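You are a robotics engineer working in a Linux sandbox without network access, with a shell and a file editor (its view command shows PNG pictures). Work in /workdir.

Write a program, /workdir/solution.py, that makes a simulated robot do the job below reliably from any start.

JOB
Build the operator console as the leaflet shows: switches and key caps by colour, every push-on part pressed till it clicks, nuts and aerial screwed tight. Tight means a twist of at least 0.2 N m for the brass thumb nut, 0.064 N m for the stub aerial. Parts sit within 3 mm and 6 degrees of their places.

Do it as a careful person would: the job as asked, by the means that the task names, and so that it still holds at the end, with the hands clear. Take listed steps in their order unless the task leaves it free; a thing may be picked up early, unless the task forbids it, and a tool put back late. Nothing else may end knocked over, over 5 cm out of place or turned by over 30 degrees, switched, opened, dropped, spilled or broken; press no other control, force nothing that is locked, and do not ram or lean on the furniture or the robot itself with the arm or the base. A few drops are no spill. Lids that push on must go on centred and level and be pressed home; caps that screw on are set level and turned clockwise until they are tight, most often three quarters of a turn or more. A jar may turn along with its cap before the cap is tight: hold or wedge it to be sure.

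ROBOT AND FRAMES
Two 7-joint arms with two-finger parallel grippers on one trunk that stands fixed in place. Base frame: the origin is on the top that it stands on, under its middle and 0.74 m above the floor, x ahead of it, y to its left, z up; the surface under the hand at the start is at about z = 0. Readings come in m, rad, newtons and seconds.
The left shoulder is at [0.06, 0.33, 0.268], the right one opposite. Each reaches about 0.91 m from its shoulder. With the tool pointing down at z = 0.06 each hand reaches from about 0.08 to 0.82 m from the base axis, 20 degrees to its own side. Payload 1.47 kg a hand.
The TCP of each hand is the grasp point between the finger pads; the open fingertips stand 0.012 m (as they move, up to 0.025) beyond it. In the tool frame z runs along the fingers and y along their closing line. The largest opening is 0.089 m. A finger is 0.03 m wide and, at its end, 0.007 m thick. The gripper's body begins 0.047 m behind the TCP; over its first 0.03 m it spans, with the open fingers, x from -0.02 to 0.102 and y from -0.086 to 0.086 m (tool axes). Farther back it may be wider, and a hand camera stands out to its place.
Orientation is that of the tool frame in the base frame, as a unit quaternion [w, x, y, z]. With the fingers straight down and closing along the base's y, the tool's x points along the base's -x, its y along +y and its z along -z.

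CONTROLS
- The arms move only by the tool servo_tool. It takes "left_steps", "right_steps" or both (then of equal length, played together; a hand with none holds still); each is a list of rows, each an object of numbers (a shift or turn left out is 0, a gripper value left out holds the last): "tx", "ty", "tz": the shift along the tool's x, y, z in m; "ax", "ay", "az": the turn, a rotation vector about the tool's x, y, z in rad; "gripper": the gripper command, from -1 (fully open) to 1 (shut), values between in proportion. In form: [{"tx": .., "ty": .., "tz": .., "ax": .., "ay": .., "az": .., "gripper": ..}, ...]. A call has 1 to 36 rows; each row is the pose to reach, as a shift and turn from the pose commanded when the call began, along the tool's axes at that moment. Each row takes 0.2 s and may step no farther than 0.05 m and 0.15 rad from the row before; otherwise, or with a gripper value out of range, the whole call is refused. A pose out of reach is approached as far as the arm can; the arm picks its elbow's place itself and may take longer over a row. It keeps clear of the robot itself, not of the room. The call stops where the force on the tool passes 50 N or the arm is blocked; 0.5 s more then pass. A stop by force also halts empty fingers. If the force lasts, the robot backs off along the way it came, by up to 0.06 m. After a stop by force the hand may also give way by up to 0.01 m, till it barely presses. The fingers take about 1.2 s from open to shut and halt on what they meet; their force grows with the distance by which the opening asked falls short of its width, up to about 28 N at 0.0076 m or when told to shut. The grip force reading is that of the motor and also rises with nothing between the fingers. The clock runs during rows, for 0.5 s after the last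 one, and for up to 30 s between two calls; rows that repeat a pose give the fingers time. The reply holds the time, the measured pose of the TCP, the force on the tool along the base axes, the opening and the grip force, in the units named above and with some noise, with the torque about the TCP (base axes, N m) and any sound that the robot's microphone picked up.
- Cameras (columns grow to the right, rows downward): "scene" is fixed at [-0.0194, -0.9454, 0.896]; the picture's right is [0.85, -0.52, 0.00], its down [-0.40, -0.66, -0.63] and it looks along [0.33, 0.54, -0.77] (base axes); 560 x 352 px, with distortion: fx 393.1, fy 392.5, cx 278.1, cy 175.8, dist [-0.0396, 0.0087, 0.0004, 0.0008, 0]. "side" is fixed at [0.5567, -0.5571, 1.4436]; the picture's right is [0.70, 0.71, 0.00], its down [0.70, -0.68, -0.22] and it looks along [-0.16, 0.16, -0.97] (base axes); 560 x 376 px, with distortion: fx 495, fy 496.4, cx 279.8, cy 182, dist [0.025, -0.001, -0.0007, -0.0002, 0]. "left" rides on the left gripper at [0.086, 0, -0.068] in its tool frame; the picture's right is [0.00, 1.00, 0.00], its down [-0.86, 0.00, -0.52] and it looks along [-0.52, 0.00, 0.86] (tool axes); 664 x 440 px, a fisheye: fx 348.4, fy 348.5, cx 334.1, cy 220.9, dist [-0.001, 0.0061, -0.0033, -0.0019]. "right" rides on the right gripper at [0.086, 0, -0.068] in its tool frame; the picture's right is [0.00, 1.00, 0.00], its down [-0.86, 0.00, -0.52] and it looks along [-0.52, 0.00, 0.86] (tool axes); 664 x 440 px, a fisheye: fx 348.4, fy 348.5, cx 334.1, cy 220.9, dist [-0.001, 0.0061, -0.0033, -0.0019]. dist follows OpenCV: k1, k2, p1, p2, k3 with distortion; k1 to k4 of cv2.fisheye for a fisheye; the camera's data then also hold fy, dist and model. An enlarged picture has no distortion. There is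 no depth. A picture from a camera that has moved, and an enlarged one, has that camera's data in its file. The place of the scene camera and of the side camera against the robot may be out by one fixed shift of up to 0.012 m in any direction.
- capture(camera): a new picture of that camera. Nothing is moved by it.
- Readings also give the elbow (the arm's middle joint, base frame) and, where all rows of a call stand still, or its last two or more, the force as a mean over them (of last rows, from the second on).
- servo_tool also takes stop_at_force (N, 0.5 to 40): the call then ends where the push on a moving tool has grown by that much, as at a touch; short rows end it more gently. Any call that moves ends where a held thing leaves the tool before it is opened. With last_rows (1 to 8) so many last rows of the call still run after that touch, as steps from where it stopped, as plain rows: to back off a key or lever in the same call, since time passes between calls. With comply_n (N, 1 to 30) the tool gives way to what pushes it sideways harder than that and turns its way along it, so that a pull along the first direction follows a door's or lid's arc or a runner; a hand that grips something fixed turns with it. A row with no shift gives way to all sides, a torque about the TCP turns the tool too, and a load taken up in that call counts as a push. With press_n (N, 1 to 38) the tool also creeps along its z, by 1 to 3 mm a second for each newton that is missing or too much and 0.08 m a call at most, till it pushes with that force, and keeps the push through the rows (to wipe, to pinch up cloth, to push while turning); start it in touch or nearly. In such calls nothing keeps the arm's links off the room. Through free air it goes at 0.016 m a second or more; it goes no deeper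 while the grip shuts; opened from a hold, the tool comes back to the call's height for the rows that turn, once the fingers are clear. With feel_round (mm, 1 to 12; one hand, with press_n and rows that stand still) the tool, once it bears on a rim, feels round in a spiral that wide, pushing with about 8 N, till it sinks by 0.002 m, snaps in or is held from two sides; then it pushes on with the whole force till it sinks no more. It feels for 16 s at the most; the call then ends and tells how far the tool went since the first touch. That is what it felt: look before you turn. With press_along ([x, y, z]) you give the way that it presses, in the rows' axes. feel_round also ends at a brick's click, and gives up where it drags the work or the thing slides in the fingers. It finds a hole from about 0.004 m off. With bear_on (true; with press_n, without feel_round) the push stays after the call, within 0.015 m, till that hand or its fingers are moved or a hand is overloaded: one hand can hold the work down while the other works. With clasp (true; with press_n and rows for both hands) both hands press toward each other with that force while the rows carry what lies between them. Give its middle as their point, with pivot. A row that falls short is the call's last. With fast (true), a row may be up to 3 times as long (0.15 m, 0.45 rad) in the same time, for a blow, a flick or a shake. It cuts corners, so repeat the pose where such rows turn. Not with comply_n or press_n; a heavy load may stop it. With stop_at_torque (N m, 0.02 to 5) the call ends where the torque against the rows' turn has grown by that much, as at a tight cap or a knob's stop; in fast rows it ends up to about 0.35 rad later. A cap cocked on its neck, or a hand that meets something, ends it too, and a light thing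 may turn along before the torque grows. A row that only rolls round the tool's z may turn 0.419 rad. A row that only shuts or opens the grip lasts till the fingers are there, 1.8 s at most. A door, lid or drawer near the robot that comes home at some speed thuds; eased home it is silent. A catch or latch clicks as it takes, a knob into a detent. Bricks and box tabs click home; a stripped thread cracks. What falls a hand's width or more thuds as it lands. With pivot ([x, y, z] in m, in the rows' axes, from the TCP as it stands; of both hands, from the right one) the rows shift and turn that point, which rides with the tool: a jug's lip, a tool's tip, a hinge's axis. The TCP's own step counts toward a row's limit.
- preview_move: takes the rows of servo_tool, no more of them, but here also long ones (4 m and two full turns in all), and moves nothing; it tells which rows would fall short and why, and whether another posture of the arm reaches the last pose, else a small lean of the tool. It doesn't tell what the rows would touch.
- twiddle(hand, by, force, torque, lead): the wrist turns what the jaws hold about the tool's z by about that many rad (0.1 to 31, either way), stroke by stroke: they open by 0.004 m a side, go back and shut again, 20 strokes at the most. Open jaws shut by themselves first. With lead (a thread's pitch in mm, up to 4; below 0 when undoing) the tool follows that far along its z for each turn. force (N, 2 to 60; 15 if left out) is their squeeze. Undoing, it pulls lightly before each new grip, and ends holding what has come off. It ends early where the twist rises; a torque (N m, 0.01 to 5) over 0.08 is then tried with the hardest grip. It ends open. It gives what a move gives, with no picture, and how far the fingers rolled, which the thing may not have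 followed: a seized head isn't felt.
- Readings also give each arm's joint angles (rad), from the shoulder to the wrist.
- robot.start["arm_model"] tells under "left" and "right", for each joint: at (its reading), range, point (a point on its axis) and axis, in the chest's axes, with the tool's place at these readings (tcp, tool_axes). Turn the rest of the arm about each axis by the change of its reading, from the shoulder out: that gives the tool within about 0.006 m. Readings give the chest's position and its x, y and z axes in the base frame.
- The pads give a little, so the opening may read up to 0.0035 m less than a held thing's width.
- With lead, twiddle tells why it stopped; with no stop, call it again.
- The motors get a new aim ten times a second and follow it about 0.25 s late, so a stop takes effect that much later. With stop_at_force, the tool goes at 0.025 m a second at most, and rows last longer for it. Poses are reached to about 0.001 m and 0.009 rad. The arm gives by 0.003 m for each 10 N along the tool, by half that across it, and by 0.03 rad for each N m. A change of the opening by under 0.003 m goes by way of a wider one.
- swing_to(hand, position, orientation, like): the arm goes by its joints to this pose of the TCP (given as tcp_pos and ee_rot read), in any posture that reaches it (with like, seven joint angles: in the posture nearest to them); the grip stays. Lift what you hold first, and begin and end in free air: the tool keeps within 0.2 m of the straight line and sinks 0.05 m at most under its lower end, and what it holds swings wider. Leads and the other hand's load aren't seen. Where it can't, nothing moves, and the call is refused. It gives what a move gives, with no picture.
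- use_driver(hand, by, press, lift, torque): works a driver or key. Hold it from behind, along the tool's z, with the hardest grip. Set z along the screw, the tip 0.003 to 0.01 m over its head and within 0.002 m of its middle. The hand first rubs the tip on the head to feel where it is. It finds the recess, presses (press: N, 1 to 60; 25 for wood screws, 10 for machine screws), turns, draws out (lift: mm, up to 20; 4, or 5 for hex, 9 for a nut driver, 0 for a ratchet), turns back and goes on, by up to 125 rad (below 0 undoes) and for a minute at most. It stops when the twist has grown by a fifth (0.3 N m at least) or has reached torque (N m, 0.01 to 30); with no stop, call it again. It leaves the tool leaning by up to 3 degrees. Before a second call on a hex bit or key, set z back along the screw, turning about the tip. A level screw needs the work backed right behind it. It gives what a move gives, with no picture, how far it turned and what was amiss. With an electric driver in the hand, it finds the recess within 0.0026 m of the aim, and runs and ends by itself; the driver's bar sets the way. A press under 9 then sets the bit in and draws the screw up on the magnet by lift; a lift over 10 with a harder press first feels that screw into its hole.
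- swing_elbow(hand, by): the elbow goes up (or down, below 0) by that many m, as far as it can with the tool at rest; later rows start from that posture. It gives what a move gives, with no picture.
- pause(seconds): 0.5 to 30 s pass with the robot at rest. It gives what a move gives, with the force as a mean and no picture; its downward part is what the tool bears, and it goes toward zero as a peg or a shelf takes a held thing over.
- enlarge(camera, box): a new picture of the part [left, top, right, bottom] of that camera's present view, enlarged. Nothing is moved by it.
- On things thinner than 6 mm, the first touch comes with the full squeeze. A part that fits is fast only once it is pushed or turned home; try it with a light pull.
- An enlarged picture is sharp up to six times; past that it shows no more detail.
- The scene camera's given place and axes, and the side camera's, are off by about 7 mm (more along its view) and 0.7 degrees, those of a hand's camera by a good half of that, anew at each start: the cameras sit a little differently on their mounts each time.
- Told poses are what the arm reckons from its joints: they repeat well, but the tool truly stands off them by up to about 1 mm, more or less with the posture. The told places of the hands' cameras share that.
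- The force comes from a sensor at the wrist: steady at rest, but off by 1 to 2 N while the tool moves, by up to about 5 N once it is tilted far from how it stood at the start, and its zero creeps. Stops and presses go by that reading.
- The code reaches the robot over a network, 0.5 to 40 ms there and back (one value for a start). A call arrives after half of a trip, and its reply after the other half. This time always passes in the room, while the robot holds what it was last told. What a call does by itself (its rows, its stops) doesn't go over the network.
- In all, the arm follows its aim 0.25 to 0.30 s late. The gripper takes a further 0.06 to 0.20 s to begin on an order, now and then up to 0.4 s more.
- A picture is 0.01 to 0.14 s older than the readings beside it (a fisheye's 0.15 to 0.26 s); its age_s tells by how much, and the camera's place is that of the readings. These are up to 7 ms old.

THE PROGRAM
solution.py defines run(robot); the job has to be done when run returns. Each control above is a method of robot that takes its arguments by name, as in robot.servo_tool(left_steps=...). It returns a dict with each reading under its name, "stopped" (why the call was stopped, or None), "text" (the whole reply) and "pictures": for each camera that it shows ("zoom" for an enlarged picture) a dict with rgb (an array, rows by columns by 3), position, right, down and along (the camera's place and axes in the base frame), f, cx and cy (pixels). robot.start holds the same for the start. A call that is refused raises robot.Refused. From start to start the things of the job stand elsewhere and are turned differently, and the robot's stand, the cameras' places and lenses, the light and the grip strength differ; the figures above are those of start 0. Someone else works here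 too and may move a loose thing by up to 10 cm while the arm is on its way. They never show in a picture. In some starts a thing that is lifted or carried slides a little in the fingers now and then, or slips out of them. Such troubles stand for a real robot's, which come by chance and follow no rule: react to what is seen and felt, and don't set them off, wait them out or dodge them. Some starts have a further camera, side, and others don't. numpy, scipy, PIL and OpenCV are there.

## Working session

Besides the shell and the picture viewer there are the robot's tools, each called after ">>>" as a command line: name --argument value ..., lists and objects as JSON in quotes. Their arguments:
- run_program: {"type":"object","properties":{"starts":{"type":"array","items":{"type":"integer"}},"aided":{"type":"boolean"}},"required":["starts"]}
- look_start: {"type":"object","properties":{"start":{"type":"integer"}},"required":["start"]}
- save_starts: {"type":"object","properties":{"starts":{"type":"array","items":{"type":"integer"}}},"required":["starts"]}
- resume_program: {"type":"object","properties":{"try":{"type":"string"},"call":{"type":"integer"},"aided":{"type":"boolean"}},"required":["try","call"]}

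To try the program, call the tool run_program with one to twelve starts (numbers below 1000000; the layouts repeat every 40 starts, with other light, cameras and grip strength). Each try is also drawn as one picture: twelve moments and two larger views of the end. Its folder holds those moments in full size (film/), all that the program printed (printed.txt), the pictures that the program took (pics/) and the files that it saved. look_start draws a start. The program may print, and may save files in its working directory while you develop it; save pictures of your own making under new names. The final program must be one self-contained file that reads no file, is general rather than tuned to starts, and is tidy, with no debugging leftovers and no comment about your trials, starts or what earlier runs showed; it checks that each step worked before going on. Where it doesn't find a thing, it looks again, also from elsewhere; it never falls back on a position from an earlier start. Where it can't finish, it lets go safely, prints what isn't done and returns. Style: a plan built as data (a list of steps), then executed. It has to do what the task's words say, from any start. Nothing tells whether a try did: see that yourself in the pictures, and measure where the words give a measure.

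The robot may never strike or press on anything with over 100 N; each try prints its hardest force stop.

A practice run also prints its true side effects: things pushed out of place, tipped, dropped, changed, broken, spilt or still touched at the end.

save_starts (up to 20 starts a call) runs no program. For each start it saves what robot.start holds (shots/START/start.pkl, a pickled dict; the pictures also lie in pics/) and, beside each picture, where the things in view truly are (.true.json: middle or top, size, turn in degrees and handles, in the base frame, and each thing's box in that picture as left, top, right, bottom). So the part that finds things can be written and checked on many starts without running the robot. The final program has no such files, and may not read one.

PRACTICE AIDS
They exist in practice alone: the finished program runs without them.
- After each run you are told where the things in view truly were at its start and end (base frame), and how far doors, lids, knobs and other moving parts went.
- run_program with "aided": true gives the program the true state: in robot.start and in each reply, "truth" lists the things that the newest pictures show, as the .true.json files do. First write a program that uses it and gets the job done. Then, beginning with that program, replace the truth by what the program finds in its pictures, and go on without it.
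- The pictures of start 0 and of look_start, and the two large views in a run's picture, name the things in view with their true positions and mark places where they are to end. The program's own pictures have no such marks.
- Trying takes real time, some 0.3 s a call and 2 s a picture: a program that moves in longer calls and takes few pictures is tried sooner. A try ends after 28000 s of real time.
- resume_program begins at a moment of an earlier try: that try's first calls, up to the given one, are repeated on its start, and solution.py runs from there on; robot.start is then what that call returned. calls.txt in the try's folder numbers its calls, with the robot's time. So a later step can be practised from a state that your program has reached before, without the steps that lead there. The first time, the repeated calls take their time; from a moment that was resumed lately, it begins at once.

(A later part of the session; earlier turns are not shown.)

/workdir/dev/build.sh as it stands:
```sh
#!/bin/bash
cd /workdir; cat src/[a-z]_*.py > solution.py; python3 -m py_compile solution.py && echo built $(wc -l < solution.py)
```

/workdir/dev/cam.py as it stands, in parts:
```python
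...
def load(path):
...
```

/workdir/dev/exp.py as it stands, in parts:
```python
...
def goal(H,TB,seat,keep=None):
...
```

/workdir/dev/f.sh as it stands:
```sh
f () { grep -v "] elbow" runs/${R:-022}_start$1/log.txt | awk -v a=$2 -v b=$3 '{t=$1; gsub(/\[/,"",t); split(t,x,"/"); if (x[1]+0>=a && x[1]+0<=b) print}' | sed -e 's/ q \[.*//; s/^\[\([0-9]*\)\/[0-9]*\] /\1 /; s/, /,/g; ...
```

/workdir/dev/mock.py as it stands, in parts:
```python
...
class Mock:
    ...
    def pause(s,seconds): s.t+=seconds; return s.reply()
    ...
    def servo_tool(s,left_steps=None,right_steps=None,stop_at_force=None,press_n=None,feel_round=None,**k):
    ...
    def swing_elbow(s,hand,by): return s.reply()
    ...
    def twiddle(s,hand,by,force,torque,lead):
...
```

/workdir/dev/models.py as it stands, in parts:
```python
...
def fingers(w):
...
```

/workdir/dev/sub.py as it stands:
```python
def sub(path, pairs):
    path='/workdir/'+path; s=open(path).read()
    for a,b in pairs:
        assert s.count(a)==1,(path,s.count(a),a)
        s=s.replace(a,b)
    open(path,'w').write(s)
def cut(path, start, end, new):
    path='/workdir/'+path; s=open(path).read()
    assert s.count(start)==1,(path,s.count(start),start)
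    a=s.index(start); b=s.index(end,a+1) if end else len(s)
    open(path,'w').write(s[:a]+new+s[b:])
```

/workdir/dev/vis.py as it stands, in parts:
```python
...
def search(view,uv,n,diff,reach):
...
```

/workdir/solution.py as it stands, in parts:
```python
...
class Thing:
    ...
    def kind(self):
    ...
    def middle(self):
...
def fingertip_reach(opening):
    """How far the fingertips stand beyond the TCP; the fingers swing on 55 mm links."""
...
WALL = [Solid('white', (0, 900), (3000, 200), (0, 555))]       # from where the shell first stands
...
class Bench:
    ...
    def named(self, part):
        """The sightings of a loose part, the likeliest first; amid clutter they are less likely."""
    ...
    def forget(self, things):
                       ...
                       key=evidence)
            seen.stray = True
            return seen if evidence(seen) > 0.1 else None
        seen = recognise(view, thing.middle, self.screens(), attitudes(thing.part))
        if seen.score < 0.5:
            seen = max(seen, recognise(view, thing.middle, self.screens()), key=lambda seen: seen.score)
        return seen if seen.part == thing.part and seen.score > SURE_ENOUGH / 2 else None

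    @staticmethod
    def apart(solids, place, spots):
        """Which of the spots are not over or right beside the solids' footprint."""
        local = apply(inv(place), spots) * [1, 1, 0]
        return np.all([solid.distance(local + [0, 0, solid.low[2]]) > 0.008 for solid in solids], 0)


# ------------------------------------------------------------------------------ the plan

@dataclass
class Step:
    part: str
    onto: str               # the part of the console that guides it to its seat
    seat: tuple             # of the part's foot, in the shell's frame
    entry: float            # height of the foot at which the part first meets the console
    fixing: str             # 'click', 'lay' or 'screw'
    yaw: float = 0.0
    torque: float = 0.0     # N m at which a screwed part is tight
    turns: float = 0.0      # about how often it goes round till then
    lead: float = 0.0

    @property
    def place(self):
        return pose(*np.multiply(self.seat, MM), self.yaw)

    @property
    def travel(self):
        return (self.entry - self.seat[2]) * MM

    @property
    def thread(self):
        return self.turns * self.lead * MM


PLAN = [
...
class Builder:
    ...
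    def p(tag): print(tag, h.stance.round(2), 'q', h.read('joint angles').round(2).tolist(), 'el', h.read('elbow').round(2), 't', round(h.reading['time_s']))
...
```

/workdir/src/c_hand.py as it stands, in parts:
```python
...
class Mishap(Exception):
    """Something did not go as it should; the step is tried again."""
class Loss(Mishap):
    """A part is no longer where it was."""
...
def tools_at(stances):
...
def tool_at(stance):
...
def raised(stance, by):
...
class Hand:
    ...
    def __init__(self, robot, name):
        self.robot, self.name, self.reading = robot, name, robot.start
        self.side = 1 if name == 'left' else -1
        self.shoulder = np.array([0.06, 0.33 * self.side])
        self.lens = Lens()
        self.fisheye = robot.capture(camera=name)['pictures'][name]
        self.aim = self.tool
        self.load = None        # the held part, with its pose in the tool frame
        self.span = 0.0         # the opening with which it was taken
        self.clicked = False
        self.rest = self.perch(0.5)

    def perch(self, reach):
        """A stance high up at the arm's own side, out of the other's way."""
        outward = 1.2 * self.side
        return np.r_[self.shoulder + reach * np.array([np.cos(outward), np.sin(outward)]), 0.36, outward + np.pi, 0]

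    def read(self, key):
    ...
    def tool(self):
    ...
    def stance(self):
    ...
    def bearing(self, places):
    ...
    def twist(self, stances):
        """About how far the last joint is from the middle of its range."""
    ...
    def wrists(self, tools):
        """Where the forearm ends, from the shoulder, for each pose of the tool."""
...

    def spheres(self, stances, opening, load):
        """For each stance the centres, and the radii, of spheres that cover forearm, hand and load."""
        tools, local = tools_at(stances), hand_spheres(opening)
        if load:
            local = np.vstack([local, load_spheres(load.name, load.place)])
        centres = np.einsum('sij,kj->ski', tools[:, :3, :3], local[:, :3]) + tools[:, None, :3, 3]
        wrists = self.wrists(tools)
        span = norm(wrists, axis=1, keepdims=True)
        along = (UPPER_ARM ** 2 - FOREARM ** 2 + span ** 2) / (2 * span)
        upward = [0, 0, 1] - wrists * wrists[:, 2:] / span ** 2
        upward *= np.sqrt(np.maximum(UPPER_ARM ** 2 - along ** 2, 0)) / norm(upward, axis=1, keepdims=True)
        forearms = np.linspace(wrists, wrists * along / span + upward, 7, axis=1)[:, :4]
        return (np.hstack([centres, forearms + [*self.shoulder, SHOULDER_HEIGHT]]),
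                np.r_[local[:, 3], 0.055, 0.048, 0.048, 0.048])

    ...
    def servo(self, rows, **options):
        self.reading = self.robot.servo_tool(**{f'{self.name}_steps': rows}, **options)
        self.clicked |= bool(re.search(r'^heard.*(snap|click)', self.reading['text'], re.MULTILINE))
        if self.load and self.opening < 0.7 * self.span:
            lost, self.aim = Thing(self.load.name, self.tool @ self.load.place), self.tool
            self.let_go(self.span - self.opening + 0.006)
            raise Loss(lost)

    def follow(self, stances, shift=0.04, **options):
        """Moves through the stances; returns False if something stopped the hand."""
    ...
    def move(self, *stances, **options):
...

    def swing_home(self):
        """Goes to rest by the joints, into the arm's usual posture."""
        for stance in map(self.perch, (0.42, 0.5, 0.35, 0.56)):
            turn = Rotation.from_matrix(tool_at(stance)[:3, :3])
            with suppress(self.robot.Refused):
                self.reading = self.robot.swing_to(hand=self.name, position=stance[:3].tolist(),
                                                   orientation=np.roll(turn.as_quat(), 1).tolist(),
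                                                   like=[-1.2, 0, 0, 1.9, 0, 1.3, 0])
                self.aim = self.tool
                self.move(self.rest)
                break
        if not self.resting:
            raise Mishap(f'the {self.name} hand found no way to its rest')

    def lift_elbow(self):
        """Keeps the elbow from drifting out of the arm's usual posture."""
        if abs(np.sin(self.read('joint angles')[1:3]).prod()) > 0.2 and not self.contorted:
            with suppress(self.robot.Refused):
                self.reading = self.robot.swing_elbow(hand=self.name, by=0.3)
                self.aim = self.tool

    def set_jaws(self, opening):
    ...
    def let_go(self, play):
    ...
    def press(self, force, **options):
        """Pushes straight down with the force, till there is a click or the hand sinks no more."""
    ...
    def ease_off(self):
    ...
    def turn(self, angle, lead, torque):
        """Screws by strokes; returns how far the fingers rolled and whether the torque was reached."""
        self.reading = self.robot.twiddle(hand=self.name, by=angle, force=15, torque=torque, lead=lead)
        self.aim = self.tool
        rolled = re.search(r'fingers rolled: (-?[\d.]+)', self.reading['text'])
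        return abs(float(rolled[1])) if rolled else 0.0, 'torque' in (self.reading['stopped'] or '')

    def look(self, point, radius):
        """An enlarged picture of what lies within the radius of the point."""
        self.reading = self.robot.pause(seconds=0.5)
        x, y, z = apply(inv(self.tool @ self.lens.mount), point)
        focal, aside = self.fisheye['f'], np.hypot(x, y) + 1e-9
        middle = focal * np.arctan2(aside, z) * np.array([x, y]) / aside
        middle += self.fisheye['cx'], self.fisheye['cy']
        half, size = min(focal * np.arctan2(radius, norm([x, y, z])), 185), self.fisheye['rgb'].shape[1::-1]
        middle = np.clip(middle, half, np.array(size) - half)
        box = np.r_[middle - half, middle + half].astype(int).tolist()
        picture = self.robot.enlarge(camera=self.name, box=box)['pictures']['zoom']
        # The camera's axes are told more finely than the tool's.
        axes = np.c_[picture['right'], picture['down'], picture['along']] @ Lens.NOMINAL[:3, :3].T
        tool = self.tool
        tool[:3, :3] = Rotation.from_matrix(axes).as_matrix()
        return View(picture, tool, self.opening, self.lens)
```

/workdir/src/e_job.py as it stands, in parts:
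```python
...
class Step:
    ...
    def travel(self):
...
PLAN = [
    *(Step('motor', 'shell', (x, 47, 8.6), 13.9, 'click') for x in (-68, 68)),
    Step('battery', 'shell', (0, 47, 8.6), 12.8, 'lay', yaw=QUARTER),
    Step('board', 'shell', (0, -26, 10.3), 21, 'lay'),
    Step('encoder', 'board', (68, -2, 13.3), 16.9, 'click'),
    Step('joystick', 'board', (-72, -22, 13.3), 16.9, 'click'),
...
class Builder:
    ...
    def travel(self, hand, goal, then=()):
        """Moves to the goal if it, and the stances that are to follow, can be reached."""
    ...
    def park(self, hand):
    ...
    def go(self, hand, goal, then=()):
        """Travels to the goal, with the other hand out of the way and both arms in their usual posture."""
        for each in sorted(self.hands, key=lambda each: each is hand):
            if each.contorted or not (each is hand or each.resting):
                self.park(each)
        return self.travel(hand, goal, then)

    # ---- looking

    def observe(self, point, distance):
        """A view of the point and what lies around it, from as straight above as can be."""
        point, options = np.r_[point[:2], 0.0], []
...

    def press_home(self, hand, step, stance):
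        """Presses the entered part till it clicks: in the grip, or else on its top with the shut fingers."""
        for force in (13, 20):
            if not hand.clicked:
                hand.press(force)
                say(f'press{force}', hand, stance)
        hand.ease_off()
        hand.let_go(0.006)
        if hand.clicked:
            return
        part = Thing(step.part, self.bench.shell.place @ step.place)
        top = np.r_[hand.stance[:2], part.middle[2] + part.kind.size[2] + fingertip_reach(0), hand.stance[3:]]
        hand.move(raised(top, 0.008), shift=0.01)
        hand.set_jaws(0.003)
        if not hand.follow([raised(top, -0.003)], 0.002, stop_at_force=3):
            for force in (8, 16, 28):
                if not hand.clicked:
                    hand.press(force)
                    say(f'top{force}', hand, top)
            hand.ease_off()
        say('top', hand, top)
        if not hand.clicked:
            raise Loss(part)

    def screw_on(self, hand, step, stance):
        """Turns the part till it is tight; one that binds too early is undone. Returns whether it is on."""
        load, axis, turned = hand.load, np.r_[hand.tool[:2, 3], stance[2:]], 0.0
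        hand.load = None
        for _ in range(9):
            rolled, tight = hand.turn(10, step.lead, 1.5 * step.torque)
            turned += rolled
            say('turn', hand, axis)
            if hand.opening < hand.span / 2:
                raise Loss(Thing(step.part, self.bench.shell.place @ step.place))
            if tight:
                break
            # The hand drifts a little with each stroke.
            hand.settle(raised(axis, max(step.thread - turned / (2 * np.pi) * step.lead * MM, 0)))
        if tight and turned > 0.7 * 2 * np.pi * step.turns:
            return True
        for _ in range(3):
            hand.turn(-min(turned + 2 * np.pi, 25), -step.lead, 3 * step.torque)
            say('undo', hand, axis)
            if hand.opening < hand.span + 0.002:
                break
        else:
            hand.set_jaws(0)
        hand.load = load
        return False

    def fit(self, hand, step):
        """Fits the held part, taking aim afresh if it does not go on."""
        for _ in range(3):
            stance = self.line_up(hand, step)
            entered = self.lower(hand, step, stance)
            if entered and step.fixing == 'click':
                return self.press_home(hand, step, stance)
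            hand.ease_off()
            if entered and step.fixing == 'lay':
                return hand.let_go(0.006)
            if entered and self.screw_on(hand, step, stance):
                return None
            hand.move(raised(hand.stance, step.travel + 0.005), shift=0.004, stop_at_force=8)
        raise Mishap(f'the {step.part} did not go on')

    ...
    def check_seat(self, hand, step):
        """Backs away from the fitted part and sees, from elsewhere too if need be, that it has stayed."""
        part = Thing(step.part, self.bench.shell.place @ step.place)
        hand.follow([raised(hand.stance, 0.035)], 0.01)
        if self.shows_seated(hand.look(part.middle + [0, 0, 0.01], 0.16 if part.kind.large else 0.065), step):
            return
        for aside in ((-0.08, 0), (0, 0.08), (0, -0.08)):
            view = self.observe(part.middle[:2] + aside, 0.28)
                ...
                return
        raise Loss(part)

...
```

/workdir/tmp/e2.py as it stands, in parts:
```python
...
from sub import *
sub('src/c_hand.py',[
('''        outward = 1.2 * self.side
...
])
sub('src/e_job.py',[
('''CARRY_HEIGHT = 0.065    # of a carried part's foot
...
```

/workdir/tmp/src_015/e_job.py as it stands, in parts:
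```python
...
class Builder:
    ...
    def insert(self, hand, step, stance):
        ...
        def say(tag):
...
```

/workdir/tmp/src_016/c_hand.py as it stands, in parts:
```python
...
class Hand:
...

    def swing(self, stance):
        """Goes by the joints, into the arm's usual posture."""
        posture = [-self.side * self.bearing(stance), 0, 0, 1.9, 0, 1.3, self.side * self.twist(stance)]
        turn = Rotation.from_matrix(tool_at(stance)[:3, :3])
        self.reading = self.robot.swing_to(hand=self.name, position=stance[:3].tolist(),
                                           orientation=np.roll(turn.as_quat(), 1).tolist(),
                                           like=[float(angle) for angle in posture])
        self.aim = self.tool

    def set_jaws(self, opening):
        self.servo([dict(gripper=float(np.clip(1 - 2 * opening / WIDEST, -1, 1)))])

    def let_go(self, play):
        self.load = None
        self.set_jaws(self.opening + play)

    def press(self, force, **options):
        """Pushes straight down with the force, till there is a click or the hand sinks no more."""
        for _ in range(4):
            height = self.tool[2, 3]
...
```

>>> resume_program --try "024_start112" --call 499

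```text
start 112: the program ran to its end; ended at 722 s after 42 calls; force stops 0; side effects: none; picture: runs/026_start112/film.png
truly, at the start (base frame, m): battery pack middle [0.425, 0.047, 0.01], turned -1.0 degrees; circuit board middle [0.062, -0.527, 0.009], turned 74.0 degrees; face plate middle [0.253, 0.05, 0.009], turned -100.0 degrees; rumble motor middle [0.42, -0.128, 0.011], turned 167.0 degrees; brass thumb nut middle [0.39, 0.115, 0.008], turned -29.0 degrees; rumble motor middle [0.443, -0.376, 0.011], turned -12.0 degrees; brass thumb nut middle [0.412, -0.027, 0.008], turned -111.0 degrees; joystick module middle [0.441, -0.194, 0.018], turned 132.0 degrees; joystick grip middle [0.447, -0.433, 0.019], turned 137.0 degrees; encoder module middle [0.583, -0.55, 0.017], turned 23.0 degrees; speed knob middle [0.492, -0.673, 0.008], turned -156.0 degrees; green key switch middle [0.251, -0.502, 0.016], turned -58.0 degrees; green key cap middle [0.29, -0.558, 0.007], turned -141.0 degrees; yellow key switch middle [0.166, -0.396, 0.016], turned -21.0 degrees; yellow key cap middle [0.204, -0.609, 0.007], turned -62.0 degrees; blue key switch middle [0.419, -0.543, 0.016], turned -15.0 degrees
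truly, at the end (base frame, m): battery pack middle [0.333, -0.264, 0.018], turned -90.0 degrees; circuit board middle [0.259, -0.264, 0.019], turned -90.0 degrees; face plate middle [0.253, 0.05, 0.009], turned -100.0 degrees; rumble motor middle [0.332, -0.333, 0.019], turned 11.0 degrees; brass thumb nut middle [0.39, 0.115, 0.008], turned -29.0 degrees; rumble motor middle [0.332, -0.197, 0.019], turned 11.0 degrees; brass thumb nut middle [0.412, -0.027, 0.008], turned -111.0 degrees; joystick module middle [0.263, -0.192, 0.031], turned 180.0 degrees; joystick grip middle [0.447, -0.433, 0.019], turned 137.0 degrees; encoder module middle [0.283, -0.332, 0.03], turned 90.0 degrees; speed knob middle [0.492, -0.673, 0.008], turned -156.0 degrees; green key switch middle [0.251, -0.502, 0.016], turned -58.0 degrees; green key cap middle [0.29, -0.558, 0.007], turned -141.0 degrees; yellow key switch middle [0.166, -0.396, 0.016], turned -21.0 degrees; yellow key cap middle [0.204, -0.609, 0.007], turned -62.0 degrees; blue key switch middle [0.356, -0.465, 0.016], turned -180.0 degrees
 shoulder); short by 0.011 m and 
-0.03 right hand would fall short: row 3 (row 3: joint 2, 4 at its end (1 is at the shoulder); short by 0.031 m and 
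there [ 0.24 -0.3   0.1   3.14  0.  ] q [0.01, -1.02, 0.26, 3.16, 0.26, 1.0, 0.01] el [-0.16 -0.32  0.46] t 689
out [ 0.42 -0.54  0.12  3.14  0.  ] q [-0.43, -0.01, -0.1, 2.39, -0.0, 0.76, -0.52] el [ 0.1  -0.35  0.56] t 692
gate [ 0.36 -0.33  0.22 -1.57 -0.  ] q [-0.0, -0.59, 0.0, 2.6, 0.0, 1.14, -1.57] el [-0.06 -0.33  0.54] t 696
swung [ 0.36 -0.33  0.22 -1.57 -0.  ] q [-0.0, -0.59, 0.0, 2.6, 0.0, 1.13, -1.57] el [-0.06 -0.33  0.54] t 696
0 every row is in reach
-0.01 every row is in reach
-0.02 right hand would fall short: row 3 (row 3: joint 2, 4 at its end (1 is at the shoulder); short by 0.018 m and 
-0.03 right hand would fall short: row 3 (row 3: joint 2, 4 at its end (1 is at the shoulder); short by 0.037 m and 
there [ 0.24 -0.33  0.1  -1.57 -0.  ] q [0.28, -1.08, -0.41, 3.16, -0.42, 1.06, -1.29] el [-0.16 -0.41  0.45] t 698
out [ 0.42 -0.54  0.12 -1.57  0.  ] q [0.55, -0.02, -1.08, 2.39, -0.02, 0.77, -2.08] el [ 0.1  -0.36  0.56] t 701
gate [ 0.36 -0.38  0.22  1.57 -0.  ] q [-0.11, -0.59, -0.04, 2.6, -0.03, 1.14, 1.43] el [-0.06 -0.32  0.54] t 708
swung [ 0.36 -0.38  0.22  1.57 -0.  ] q [-0.16, -0.59, 0.0, 2.6, 0.0, 1.14, 1.41] el [-0.06 -0.31  0.54] t 709
0 every row is in reach
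-0.01 every row is in reach
-0.02 right hand would fall short: row 3 (row 3: joint 2, 4 at its end (1 is at the shoulder); short by 0.011 m and 
-0.03 right hand would fall short: row 3 (row 3: joint 2, 4 at its end (1 is at the shoulder); short by 0.031 m and 
there [ 0.24 -0.36  0.1   1.57 -0.  ] q [-0.35, -1.03, 0.29, 3.16, 0.29, 1.01, 1.21] el [-0.15 -0.24  0.46] t 711
out [ 0.42 -0.54  0.12  1.57 -0.  ] q [-0.7, -0.01, 0.18, 2.4, 0.0, 0.76, 1.04] el [ 0.1  -0.35  0.56] t 714
gate [ 0.34 -0.44  0.22 -3.14  0.  ] q [-0.39, -0.59, 0.02, 2.6, 0.01, 1.14, -0.38] el [-0.05 -0.28  0.54] t 718
swung [ 0.34 -0.44  0.22 -3.14  0.  ] q [-0.39, -0.59, 0.02, 2.6, 0.01, 1.13, -0.38] el [-0.05 -0.28  0.54] t 718
0 every row is in reach
-0.01 every row is in reach
-0.02 every row is in reach
-0.03 right hand would fall short: row 3 (row 3: joint 2, 4 at its end (1 is at the shoulder); short by 0.01 m and 0
there [ 0.24 -0.4   0.1   3.14 -0.  ] q [-0.38, -0.93, 0.02, 3.14, 0.02, 0.93, -0.37] el [-0.13 -0.25  0.49] t 720
out [ 0.42 -0.54  0.12  3.14 -0.  ] q [-0.44, -0.01, -0.09, 2.39, -0.0, 0.76, -0.52] el [ 0.1  -0.36  0.56] t 722
```

```bash
cd /workdir; head -12 runs/026_start112/printed.txt | cut -c1-200; python3 - <<'E'
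import pickle,glob
s=pickle.load(open(glob.glob('shots/*/start.pkl')[0],'rb'))
print(s['arm_model']['right'])
import numpy as np
S={}
for f in glob.glob('runs/0[12]*_start*/log.pkl'):
    try:
        L=pickle.load(open(f,'rb')); p=pickle.loads(L['snaps'][0])['shell']; S[int(f.split('start')[1].split('/')[0])%40]=p[:2,3].round(3).tolist()
    except Exception as e: pass
print(sorted(S.items()))
E
```

```text
[]
start [ 0.24 -0.8   0.36  1.94 -0.  ] q [1.66, -0.09, -2.84, 1.56, -0.03, 1.5, 0.02] el [ 0.08 -0.4   0.56] t 676
orig refused
same refused
same-q refused
half refused
higher [ 0.21 -0.72  0.44  1.94 -0.  ] q [-1.2, -0.13, -0.0, 1.57, 0.0, 1.7, 0.0] el [ 0.06 -0.34  0.57] t 681
again [ 0.21 -0.72  0.36  1.94  0.  ] q [-1.18, -0.19, -0.02, 1.87, -0.0, 1.47, 0.0] el [ 0.06 -0.33  0.57] t 682
gate [ 0.35 -0.28  0.22  3.14 -0.  ] q [-0.5, -0.71, 0.58, 2.58, 0.39, 1.22, -0.18] el [-0.06 -0.23  0.52] t 686
swung [ 0.35 -0.28  0.22 -3.14 -0.  ] q [-0.06, -0.6, 0.21, 2.6, 0.13, 1.14, 0.06] el [-0.06 -0.31  0.54] t 688
0 every row is in reach
-0.01 every row is in reach
{'at': [1.27706, -0.79063, -0.70092, 2.16787, -0.47909, 1.62211, -2.43055], 'range': [[-3.05433, 3.05433], [-2.02458, 2.05949], [-3.05433, 3.05433], [-0.05236, 3.15905], [-3.05433, 3.05433], [-1.65806, 3.10669], [-3.05433, 3.05433]], 'point': [[0.06, -0.33, 0.0], [0.06, -0.33, 0.0], [-0.0003, -0.5294, 0.2061], [0.0403, -0.5121, 0.2346], [0.3193, -0.3176, 0.3218], [0.3193, -0.3176, 0.3218], [0.3771, -0.2678, 0.225]], 'axis': [[0.0, 0.0, 1.0], [-0.9572, 0.2895, 0.0], [-0.2058, -0.6804, 0.7034], [-0.6002, 0.6554, 0.4584], [0.7549, 0.6537, 0.0538], [-0.6545, 0.756, -0.0022], [0.0034, 0.0001, -1.0]], 'slides': [False, False, False, False, False, False, False], 'tcp': [0.3776, -0.2678, 0.0752], 'tool_axes': [[-1.0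, -0.0026, -0.0034], [-0.0026, 1.0, 0.0], [0.0034, 0.0001, -1.0]]}
[(0, [0.336, -0.315]), (1, [0.335, -0.315]), (2, [0.335, -0.015]), (3, [0.335, -0.115]), (4, [0.335, -0.215]), (5, [0.285, -0.265]), (6, [0.335, -0.115]), (7, [0.335, 0.085]), (8, [0.335, -0.415]), (9, [0.285, 0.135]), (10, [0.335, -0.215]), (11, [0.335, -0.215]), (12, [0.336, -0.214]), (13, [0.335, -0.214]), (14, [0.285, -0.165]), (15, [0.335, -0.315]), (16, [0.335, 0.085]), (17, [0.335, 0.085]), (18, [0.285, 0.135]), (19, [0.335, -0.215]), (20, [0.335, -0.015]), (21, [0.335, -0.215]), (22, [0.335, -0.215]), (23, [0.335, -0.215]), (24, [0.335, -0.215]), (25, [0.335, -0.015]), (26, [0.335, 0.085]), (27, [0.335, -0.065]), (28, [0.335, -0.215]), (29, [0.335, -0.014]), (30, [0.334, -0.315]), (31, [0.335, -0.015]), (32, [0.285, -0.265]), (33, [0.335, -0.215]), (34, [0.335, -0.416]), (35, [0.335, -0.416]), (36, [0.335, -0.165]), (37, [0.335, -0.214]), (38, [0.335, -0.215]), (39, [0.334, -0.015])]
```

```bash
cd /workdir; python3 - <<'E'
import sys; sys.path.insert(0,'dev')
from sub import *
sub('src/c_hand.py',[
("""        self.rest = self.perch(0.5)

    def perch(self, reach):
        \"\"\"A stance high up at the arm's own side, out of the other's way.\"\"\"
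        outward = 1.2 * self.side
        return np.r_[self.shoulder + reach * np.array([np.cos(outward), np.sin(outward)]), 0.36, outward + np.pi, 0]
""","""        self.rest = self.perch(0.5, 0.36)

    def perch(self, reach, height):
        \"\"\"A stance high up at the arm's own side, out of the other's way.\"\"\"
        outward = 1.2 * self.side
        return np.r_[self.out_at(outward, reach), height, outward + np.pi, 0]

    def out_at(self, bearing, reach):
        return self.shoulder + reach * np.array([np.cos(bearing), np.sin(bearing)])

    def order(self, control, **arguments):
        \"\"\"Works one of the robot's controls, and listens for a catch that takes or lets go.\"\"\"
        self.reading = getattr(self.robot, control)(**arguments)
        heard = ' '.join(re.findall(r'^heard.*', self.reading['text'], re.MULTILINE))
        self.clicked = (self.clicked or 'snap' in heard or 'click' in heard) and 'pop' not in heard
"""),
("""        self.reading = self.robot.servo_tool(**{f'{self.name}_steps': rows}, **options)
        self.clicked |= bool(re.search(r'^heard.*(snap|click)', self.reading['text'], re.MULTILINE))
""","""        self.order('servo_tool', **{f'{self.name}_steps': rows}, **options)
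"""),
("self.reading = self.robot.swing_elbow(hand=self.name, by=0.3)","self.order('swing_elbow', hand=self.name, by=0.3)"),
("self.reading = self.robot.twiddle(hand=self.name, by=angle,","self.order('twiddle', hand=self.name, by=angle,"),
("self.reading = self.robot.pause(seconds=0.5)","self.order('pause', seconds=0.5)"),
("""    def spheres(self, stances, opening, load):""","""    def folds(self, stances):
        \"\"\"Whether any of the stances folds the arm so far that the elbow's place matters.\"\"\"
        return norm(self.wrists(tools_at(stances)), axis=1).min() < 0.135

    def spheres(self, stances, opening, load):"""),
])
cut('src/c_hand.py',"    def swing_home(self):","    def lift_elbow",'''    def swing(self, stance):
        """Goes to the stance by the joints, with the elbow up and off the trunk; False if it cannot."""
        turn = Rotation.from_matrix(tool_at(stance)[:3, :3])
        like = np.r_[0.2 - self.side * self.bearing(stance), 0, -0.2, 1.9, 0, 1.3, self.side * self.twist(stance)]
        try:
            self.order('swing_to', hand=self.name, position=stance[:3].tolist(),
                       orientation=np.roll(turn.as_quat(), 1).tolist(), like=like.tolist())
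        except self.robot.Refused:
            return False
        self.aim = self.tool
        return True

    def swing_home(self):
        if any(self.swing(self.perch(reach, height)) for reach in (0.42, 0.5, 0.35) for height in (0.36, 0.44, 0.52)):
            self.move(self.rest)
        if not self.resting:
            raise Mishap(f'the {self.name} hand found no way to its rest')

''')
sub('src/e_job.py',[
("""                self.park(each)
        return self.travel(hand, goal, then)
""","""                self.park(each)
        if hand.folds([goal, *then]):
            gate = np.r_[hand.out_at(hand.bearing(goal), 0.3), 0.22, goal[3], 0]
            if self.travel(hand, gate):
                hand.swing(gate)
        return self.travel(hand, goal, then)
"""),
("""            if entered and step.fixing == 'lay':
                return hand.let_go(0.006)
            if entered and self.screw_on(hand, step, stance):
                return None
""","""            if entered and (step.fixing == 'lay' or self.screw_on(hand, step, stance)):
                return self.back_away(hand, stance)
"""),
("""        \"\"\"Backs away from the fitted part and sees, from elsewhere too if need be, that it has stayed.\"\"\"
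        part = Thing(step.part, self.bench.shell.place @ step.place)
        hand.follow([raised(hand.stance, 0.035)], 0.01)
""","""        \"\"\"Sees, from elsewhere too if need be, that the fitted part has stayed on its seat.\"\"\"
        part = Thing(step.part, self.bench.shell.place @ step.place)
"""),
])
cut('src/e_job.py',"    def press_home(self, hand, step, stance):","    def screw_on",'''    @staticmethod
    def back_away(hand, stance):
        """Lets go of the part that was seated in this stance, and rises off it."""
        if hand.load:
            hand.let_go(0.006)
        hand.follow([raised(hand.stance, stance[2] + 0.035 - hand.stance[2])], 0.01)

    def press_home(self, hand, step, stance):
        """Presses the entered part till it clicks and stays: in the grip, or else on its top with shut fingers."""
        for force in (13, 20):
            if not hand.clicked:
                hand.press(force)
                say(f'press{force}', hand, stance)
        hand.ease_off()
        self.back_away(hand, stance)
        part, opening = Thing(step.part, self.bench.shell.place @ step.place), hand.opening
        top = np.r_[stance[:2], part.middle[2] + part.kind.size[2] + fingertip_reach(0), stance[3:]]
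        for forces in ((6, 12, 20), (12, 20, 28)):
            if not hand.clicked:
                hand.move(raised(top, 0.012), shift=0.01)
                hand.set_jaws(0.001)
                hand.follow([raised(top, -0.003)], 0.002, stop_at_force=3)
                say('top', hand, top)
                for force in forces:
                    if not hand.clicked and hand.tool[2, 3] > top[2] - 0.0025:
                        hand.press(force)
                        say(f'top{force}', hand, top)
                hand.ease_off()
                hand.move(raised(top, 0.012), shift=0.01)
                hand.set_jaws(opening)
        if not hand.clicked:
            raise Loss(part)

''')
E
cat > dev/mkexp.py <<'E'
# usage: mkexp.py RUN k codefile  -> solution.py that restores the bench of snapshot k and runs exp(B, robot)
import sys,pickle,glob
L=pickle.load(open(f'/workdir/runs/{sys.argv[1]}/log.pkl','rb')); s=L['snaps'][int(sys.argv[2])]
src=''.join(open(f).read() for f in sorted(glob.glob('/workdir/src/[a-z]_*.py')))
src+=f'''
_SNAP = pickle.loads({s!r})
def _run(robot):
    B = Builder(robot); b = B.bench; s = _SNAP; _STATE['n'] = _STATE.get('n', 0)
    b.shell = Thing('shell', s['shell']); b.things = [Thing(*t) for t in s['things']]; b.fitted = [Thing(*t) for t in s['fitted']]; b.fixtures[1:] = [(WALL, b.shell.place)]
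    for h, (m, g) in zip(B.hands, s['lens']): h.lens.mount = m; h.lens.grey = g
    exp(B, robot, s['step'])
'''+open(sys.argv[3]).read()
open('/workdir/solution.py','w').write(src); print('snapshot call',pickle.loads(s)['call'])
E
cat > tmp/e1.py <<'E'
def exp(B, robot, k):
    h = B.hands[1]; step = PLAN[0]; B.bench.forget([t for t in B.bench.named('motor') if t.middle[1] > -.2])
    st = raised(h.stance, -.0005); h.load = Thing('motor', inv(tool_at(st)) @ B.bench.shell.place @ step.place); h.span = h.opening
    B.press_home(h, step, st); print('clicked', h.clicked); B.check_seat(h, step)
E
python3 dev/mkexp.py 024_start101 0 tmp/e1.py
```

```text
snapshot call 127
```

>>> resume_program --try "024_start101" --call 154

```text
start 101: the program ran to its end; ended at 235 s after 17 calls; force stops 0; side effects: none; picture: runs/027_start101/film.png
truly, at the start (base frame, m): battery pack middle [0.393, -0.012, 0.01], turned -117.0 degrees; circuit board middle [0.2, -0.525, 0.009], turned -34.0 degrees; face plate middle [0.193, 0.123, 0.009], turned -172.0 degrees; rumble motor middle [0.471, -0.091, 0.011], turned 179.0 degrees; brass thumb nut middle [0.624, 0.117, 0.008], turned -161.0 degrees; rumble motor middle [0.517, -0.328, 0.011], turned -79.0 degrees; brass thumb nut middle [0.48, -0.028, 0.008], turned 14.0 degrees; joystick module middle [0.253, -0.011, 0.018], turned 9.0 degrees; joystick grip middle [0.449, -0.606, 0.019], turned -139.0 degrees; encoder module middle [0.506, -0.426, 0.017], turned -179.0 degrees; speed knob middle [0.343, -0.601, 0.008], turned -82.0 degrees; green key switch middle [0.416, -0.39, 0.016], turned -31.0 degrees; green key cap middle [0.504, -0.466, 0.007], turned -83.0 degrees; yellow key switch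 middle [0.323, -0.4, 0.016], turned -9.0 degrees; yellow key cap middle [0.484, -0.542, 0.007], turned 81.0 degrees; blue key switch middle [0.385, -0.691, 0.016], turned -61.0 degrees
truly, at the end (base frame, m): battery pack middle [0.393, -0.012, 0.01], turned -117.0 degrees; circuit board middle [0.2, -0.525, 0.009], turned -34.0 degrees; face plate middle [0.193, 0.123, 0.009], turned -172.0 degrees; rumble motor middle [0.382, -0.147, 0.019], turned -136.0 degrees; brass thumb nut middle [0.624, 0.117, 0.008], turned -161.0 degrees; rumble motor middle [0.517, -0.328, 0.011], turned -79.0 degrees; brass thumb nut middle [0.48, -0.028, 0.008], turned 14.0 degrees; joystick module middle [0.253, -0.011, 0.018], turned 9.0 degrees; joystick grip middle [0.449, -0.606, 0.019], turned -139.0 degrees; encoder module middle [0.506, -0.426, 0.017], turned -179.0 degrees; speed knob middle [0.343, -0.601, 0.008], turned -82.0 degrees; green key switch middle [0.416, -0.39, 0.016], turned -31.0 degrees; green key cap middle [0.504, -0.466, 0.007], turned -83.0 degrees; yellow key switch middle [0.323, -0.4, 0.016], turned -9.0 degrees; yellow key cap middle [0.484, -0.542, 0.007], turned 81.0 degrees; blue key switch middle [0.385, -0.691, 0.016], turned -61.0 degrees
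clicked True
```

```bash
cd /workdir; cat runs/027_start101/log.txt | cut -c1-200
```

```text
[218/14] press13 0 [0.0, -0.2] F [-4, 5, 12]
[220/17] press20 0 [0.0, -0.2] F [-7, 10, 20]
[230/30] top 1.40 [0.0, -0.1] F [0, 0, 0] ['heard: snap']
[235/36] whole 0.76 [0.7, 0.3, 0.0]mm [0, 0, 1]mrad
[235/36] deck 0.84 [-0.1, 0.1, 0.0]mm [0, 0, 2]mrad
[235/36] guide 0.84 [-0.0, -0.0, 0.0]mm [0, 0, 0]mrad v0
[235/36] after 0.79 [-0.1, 0.0, 0.2]mm [0, 0, 0]mrad v0
[235/36] end
```

```bash
cd /workdir; dev/build.sh; cd dev; OMP_NUM_THREADS=1 timeout 400 python3 mock.py 024_start112 2>&1 | tail -4; cd ..; source dev/f.sh; R=024 f 82 330 720 170 | grep -vE "^[0-9]+ (whole|deck|guide|over|touch|press) " | head -50
```

```text
built 1914
MOCK: released knob [ 0.2826 -0.3324  0.0373] 1.0 seated
MOCK: released grip [ 0.2624 -0.1925  0.039 ] 1.0 seated
The console is built.
sim time 1160.1000000000192 done 20
330 set down board(0.180,-0.015,-90;1.00)
340 measured board(0.180,-0.015,-90;0.86) moved [0.0,0.2] v39
350 held 0.84 [0.324,-0.298,-1.499] free 0.84 [0.1,-0.2,0.2]mm [-3,-3,-1] v40
352 picked right w 0.0199 [0.2,-0.01,0.15,-1.57,0.0]
354 held 0.87 [-0.029,0.053,1.398] free 0.84 [-0.2,0.1,0.2]mm [2,0,2] v41
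357 held 0.84 [0.088,-0.136,-2.09] free 0.83 [-0.2,0.1,0.3]mm [-5,-3,1] v42
369 after 0.80 [-0.6,0.6,0.3]mm [2,0,2] v43
369 ===== encoder call 286
376 measured encoder(0.290,-0.238,5;0.45) moved [-0.5,0.1] v44
385 held 0.68 [-0.697,-0.224,-5.669] free 0.69 [-1.7,-0.4,0.6]mm [-8,19,-15] v45
387 picked right w 0.0187 [0.29,-0.24,0.1,-3.05,0.0]
390 held 0.66 [0.478,0.048,-8.265] free 0.70 [1.5,0.1,-1.0]mm [1,9,-5] v46
390 held 0.71 [0.777,0.118,-14.324] free 0.69 [1.5,0.0,-0.8]mm [-1,11,-2] v46
403 after 0.84 [-0.1,-0.0,-0.1]mm [0,0,12] v47
403 ===== joystick call 316
410 measured joystick(0.487,-0.019,55;0.77) moved [0.1,-0.2] v48
418 MISHAP the fingers did not close on the joystick
436 MISHAP the joystick is no longer where it was
441 observe [0.505,0.005] v50
441 comb lying joystick(0.435,-0.105,-178;0.15) lying joystick(0.435,-0.105,-178;0.15) lying joystick(0.435,-0.105,-178;0.15) lying joystick(0.435,-0.105,-178;0.15) lying
456 observe [0.338,0.093] v51
456 comb lying joystick(0.253,0.046,-0;0.13) lying joystick(0.253,-0.004,0;0.10) lying joystick(0.253,0.072,-0;0.08) lying joystick(0.443,-0.061,-125;0.05) lying joystick
480 observe [0.59,-0.163] v52
480 comb lying joystick(0.589,-0.081,175;0.29) lying joystick(0.587,-0.184,180;0.17) lying joystick(0.560,-0.010,178;0.14) lying joystick(0.560,-0.010,178;0.14) lying joy
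497 observe [0.31,-0.166] v53
497 comb lying joystick(0.253,-0.072,-0;0.13) lying joystick(0.432,-0.069,-128;0.11) lying joystick(0.273,-0.132,z9,-167;0.02) lying joystick(0.429,-0.123,-180;0.02) lyin
522 observe [0.636,0.106] v54
522 comb lying joystick(0.564,-0.008,-179;0.18) lying joystick(0.564,0.034,-179;0.15) lying joystick(0.564,0.034,-179;0.15) lying joystick(0.564,0.063,178;0.11) lying joy
551 measured joystick(0.522,-0.061,69;0.80) moved [-0.1,-0.1] v55
562 held 0.92 [0.009,-0.027,5.962] free 0.92 [0.0,-0.1,-0.3]mm [-4,11,4] v56
564 picked right w 0.0281 [0.52,-0.06,0.09,-0.37,0.0]
569 held 0.88 [0.019,0.015,1.491] free 0.88 [-0.3,-0.1,0.4]mm [-5,-5,-2] v57
569 held 0.88 [0.083,-0.004,1.936] free 0.88 [-0.1,-0.1,0.3]mm [-5,-4,-2] v57
582 after 0.85 [0.0,0.0,0.3]mm [0,0,-1] v58
582 ===== red switch call 405
590 measured red switch(0.330,-0.218,5;0.85) moved [0.0,-0.5] v59
600 held 0.32 [0.014,-0.021,0.299] free 0.34 [1.2,0.0,-0.9]mm [22,-40,10] v60
602 picked right w 0.0148 [0.33,-0.22,0.1,-1.49,-0.0]
605 held 0.43 [0.203,-0.153,1.75] free 0.49 [0.6,-0.1,-0.5]mm [3,11,7] v61
605 held 0.46 [0.259,-0.19,1.84] free 0.49 [0.5,-0.2,-0.4]mm [0,9,4] v61
615 after 0.81 [-0.0,-0.0,0.3]mm [0,0,2] v62
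615 ===== blue switch call 436
622 measured blue switch(0.325,-0.349,35;0.75) moved [-0.3,0.0] v63
632 held 0.34 [0.359,0.195,0.173] free 0.39 [-2.4,-0.1,3.3]mm [25,11,-15] v64
634 picked right w 0.0152 [0.32,-0.35,0.1,-2.52,-0.0]
638 held 0.39 [-0.055,-0.266,-2.397] free 0.46 [-2.6,-0.3,3.6]mm [-2,-68,6] v65
638 held 0.45 [0.014,-0.413,-2.01] free 0.50 [-2.6,-0.4,3.7]mm [-6,-65,7] v65
648 after 0.76 [-0.1,0.0,0.3]mm [0,0,1] v66
648 ===== yellow switch call 467
658 measured yellow switch(0.331,-0.180,31;0.79) moved [0.1,0.2] v67
```

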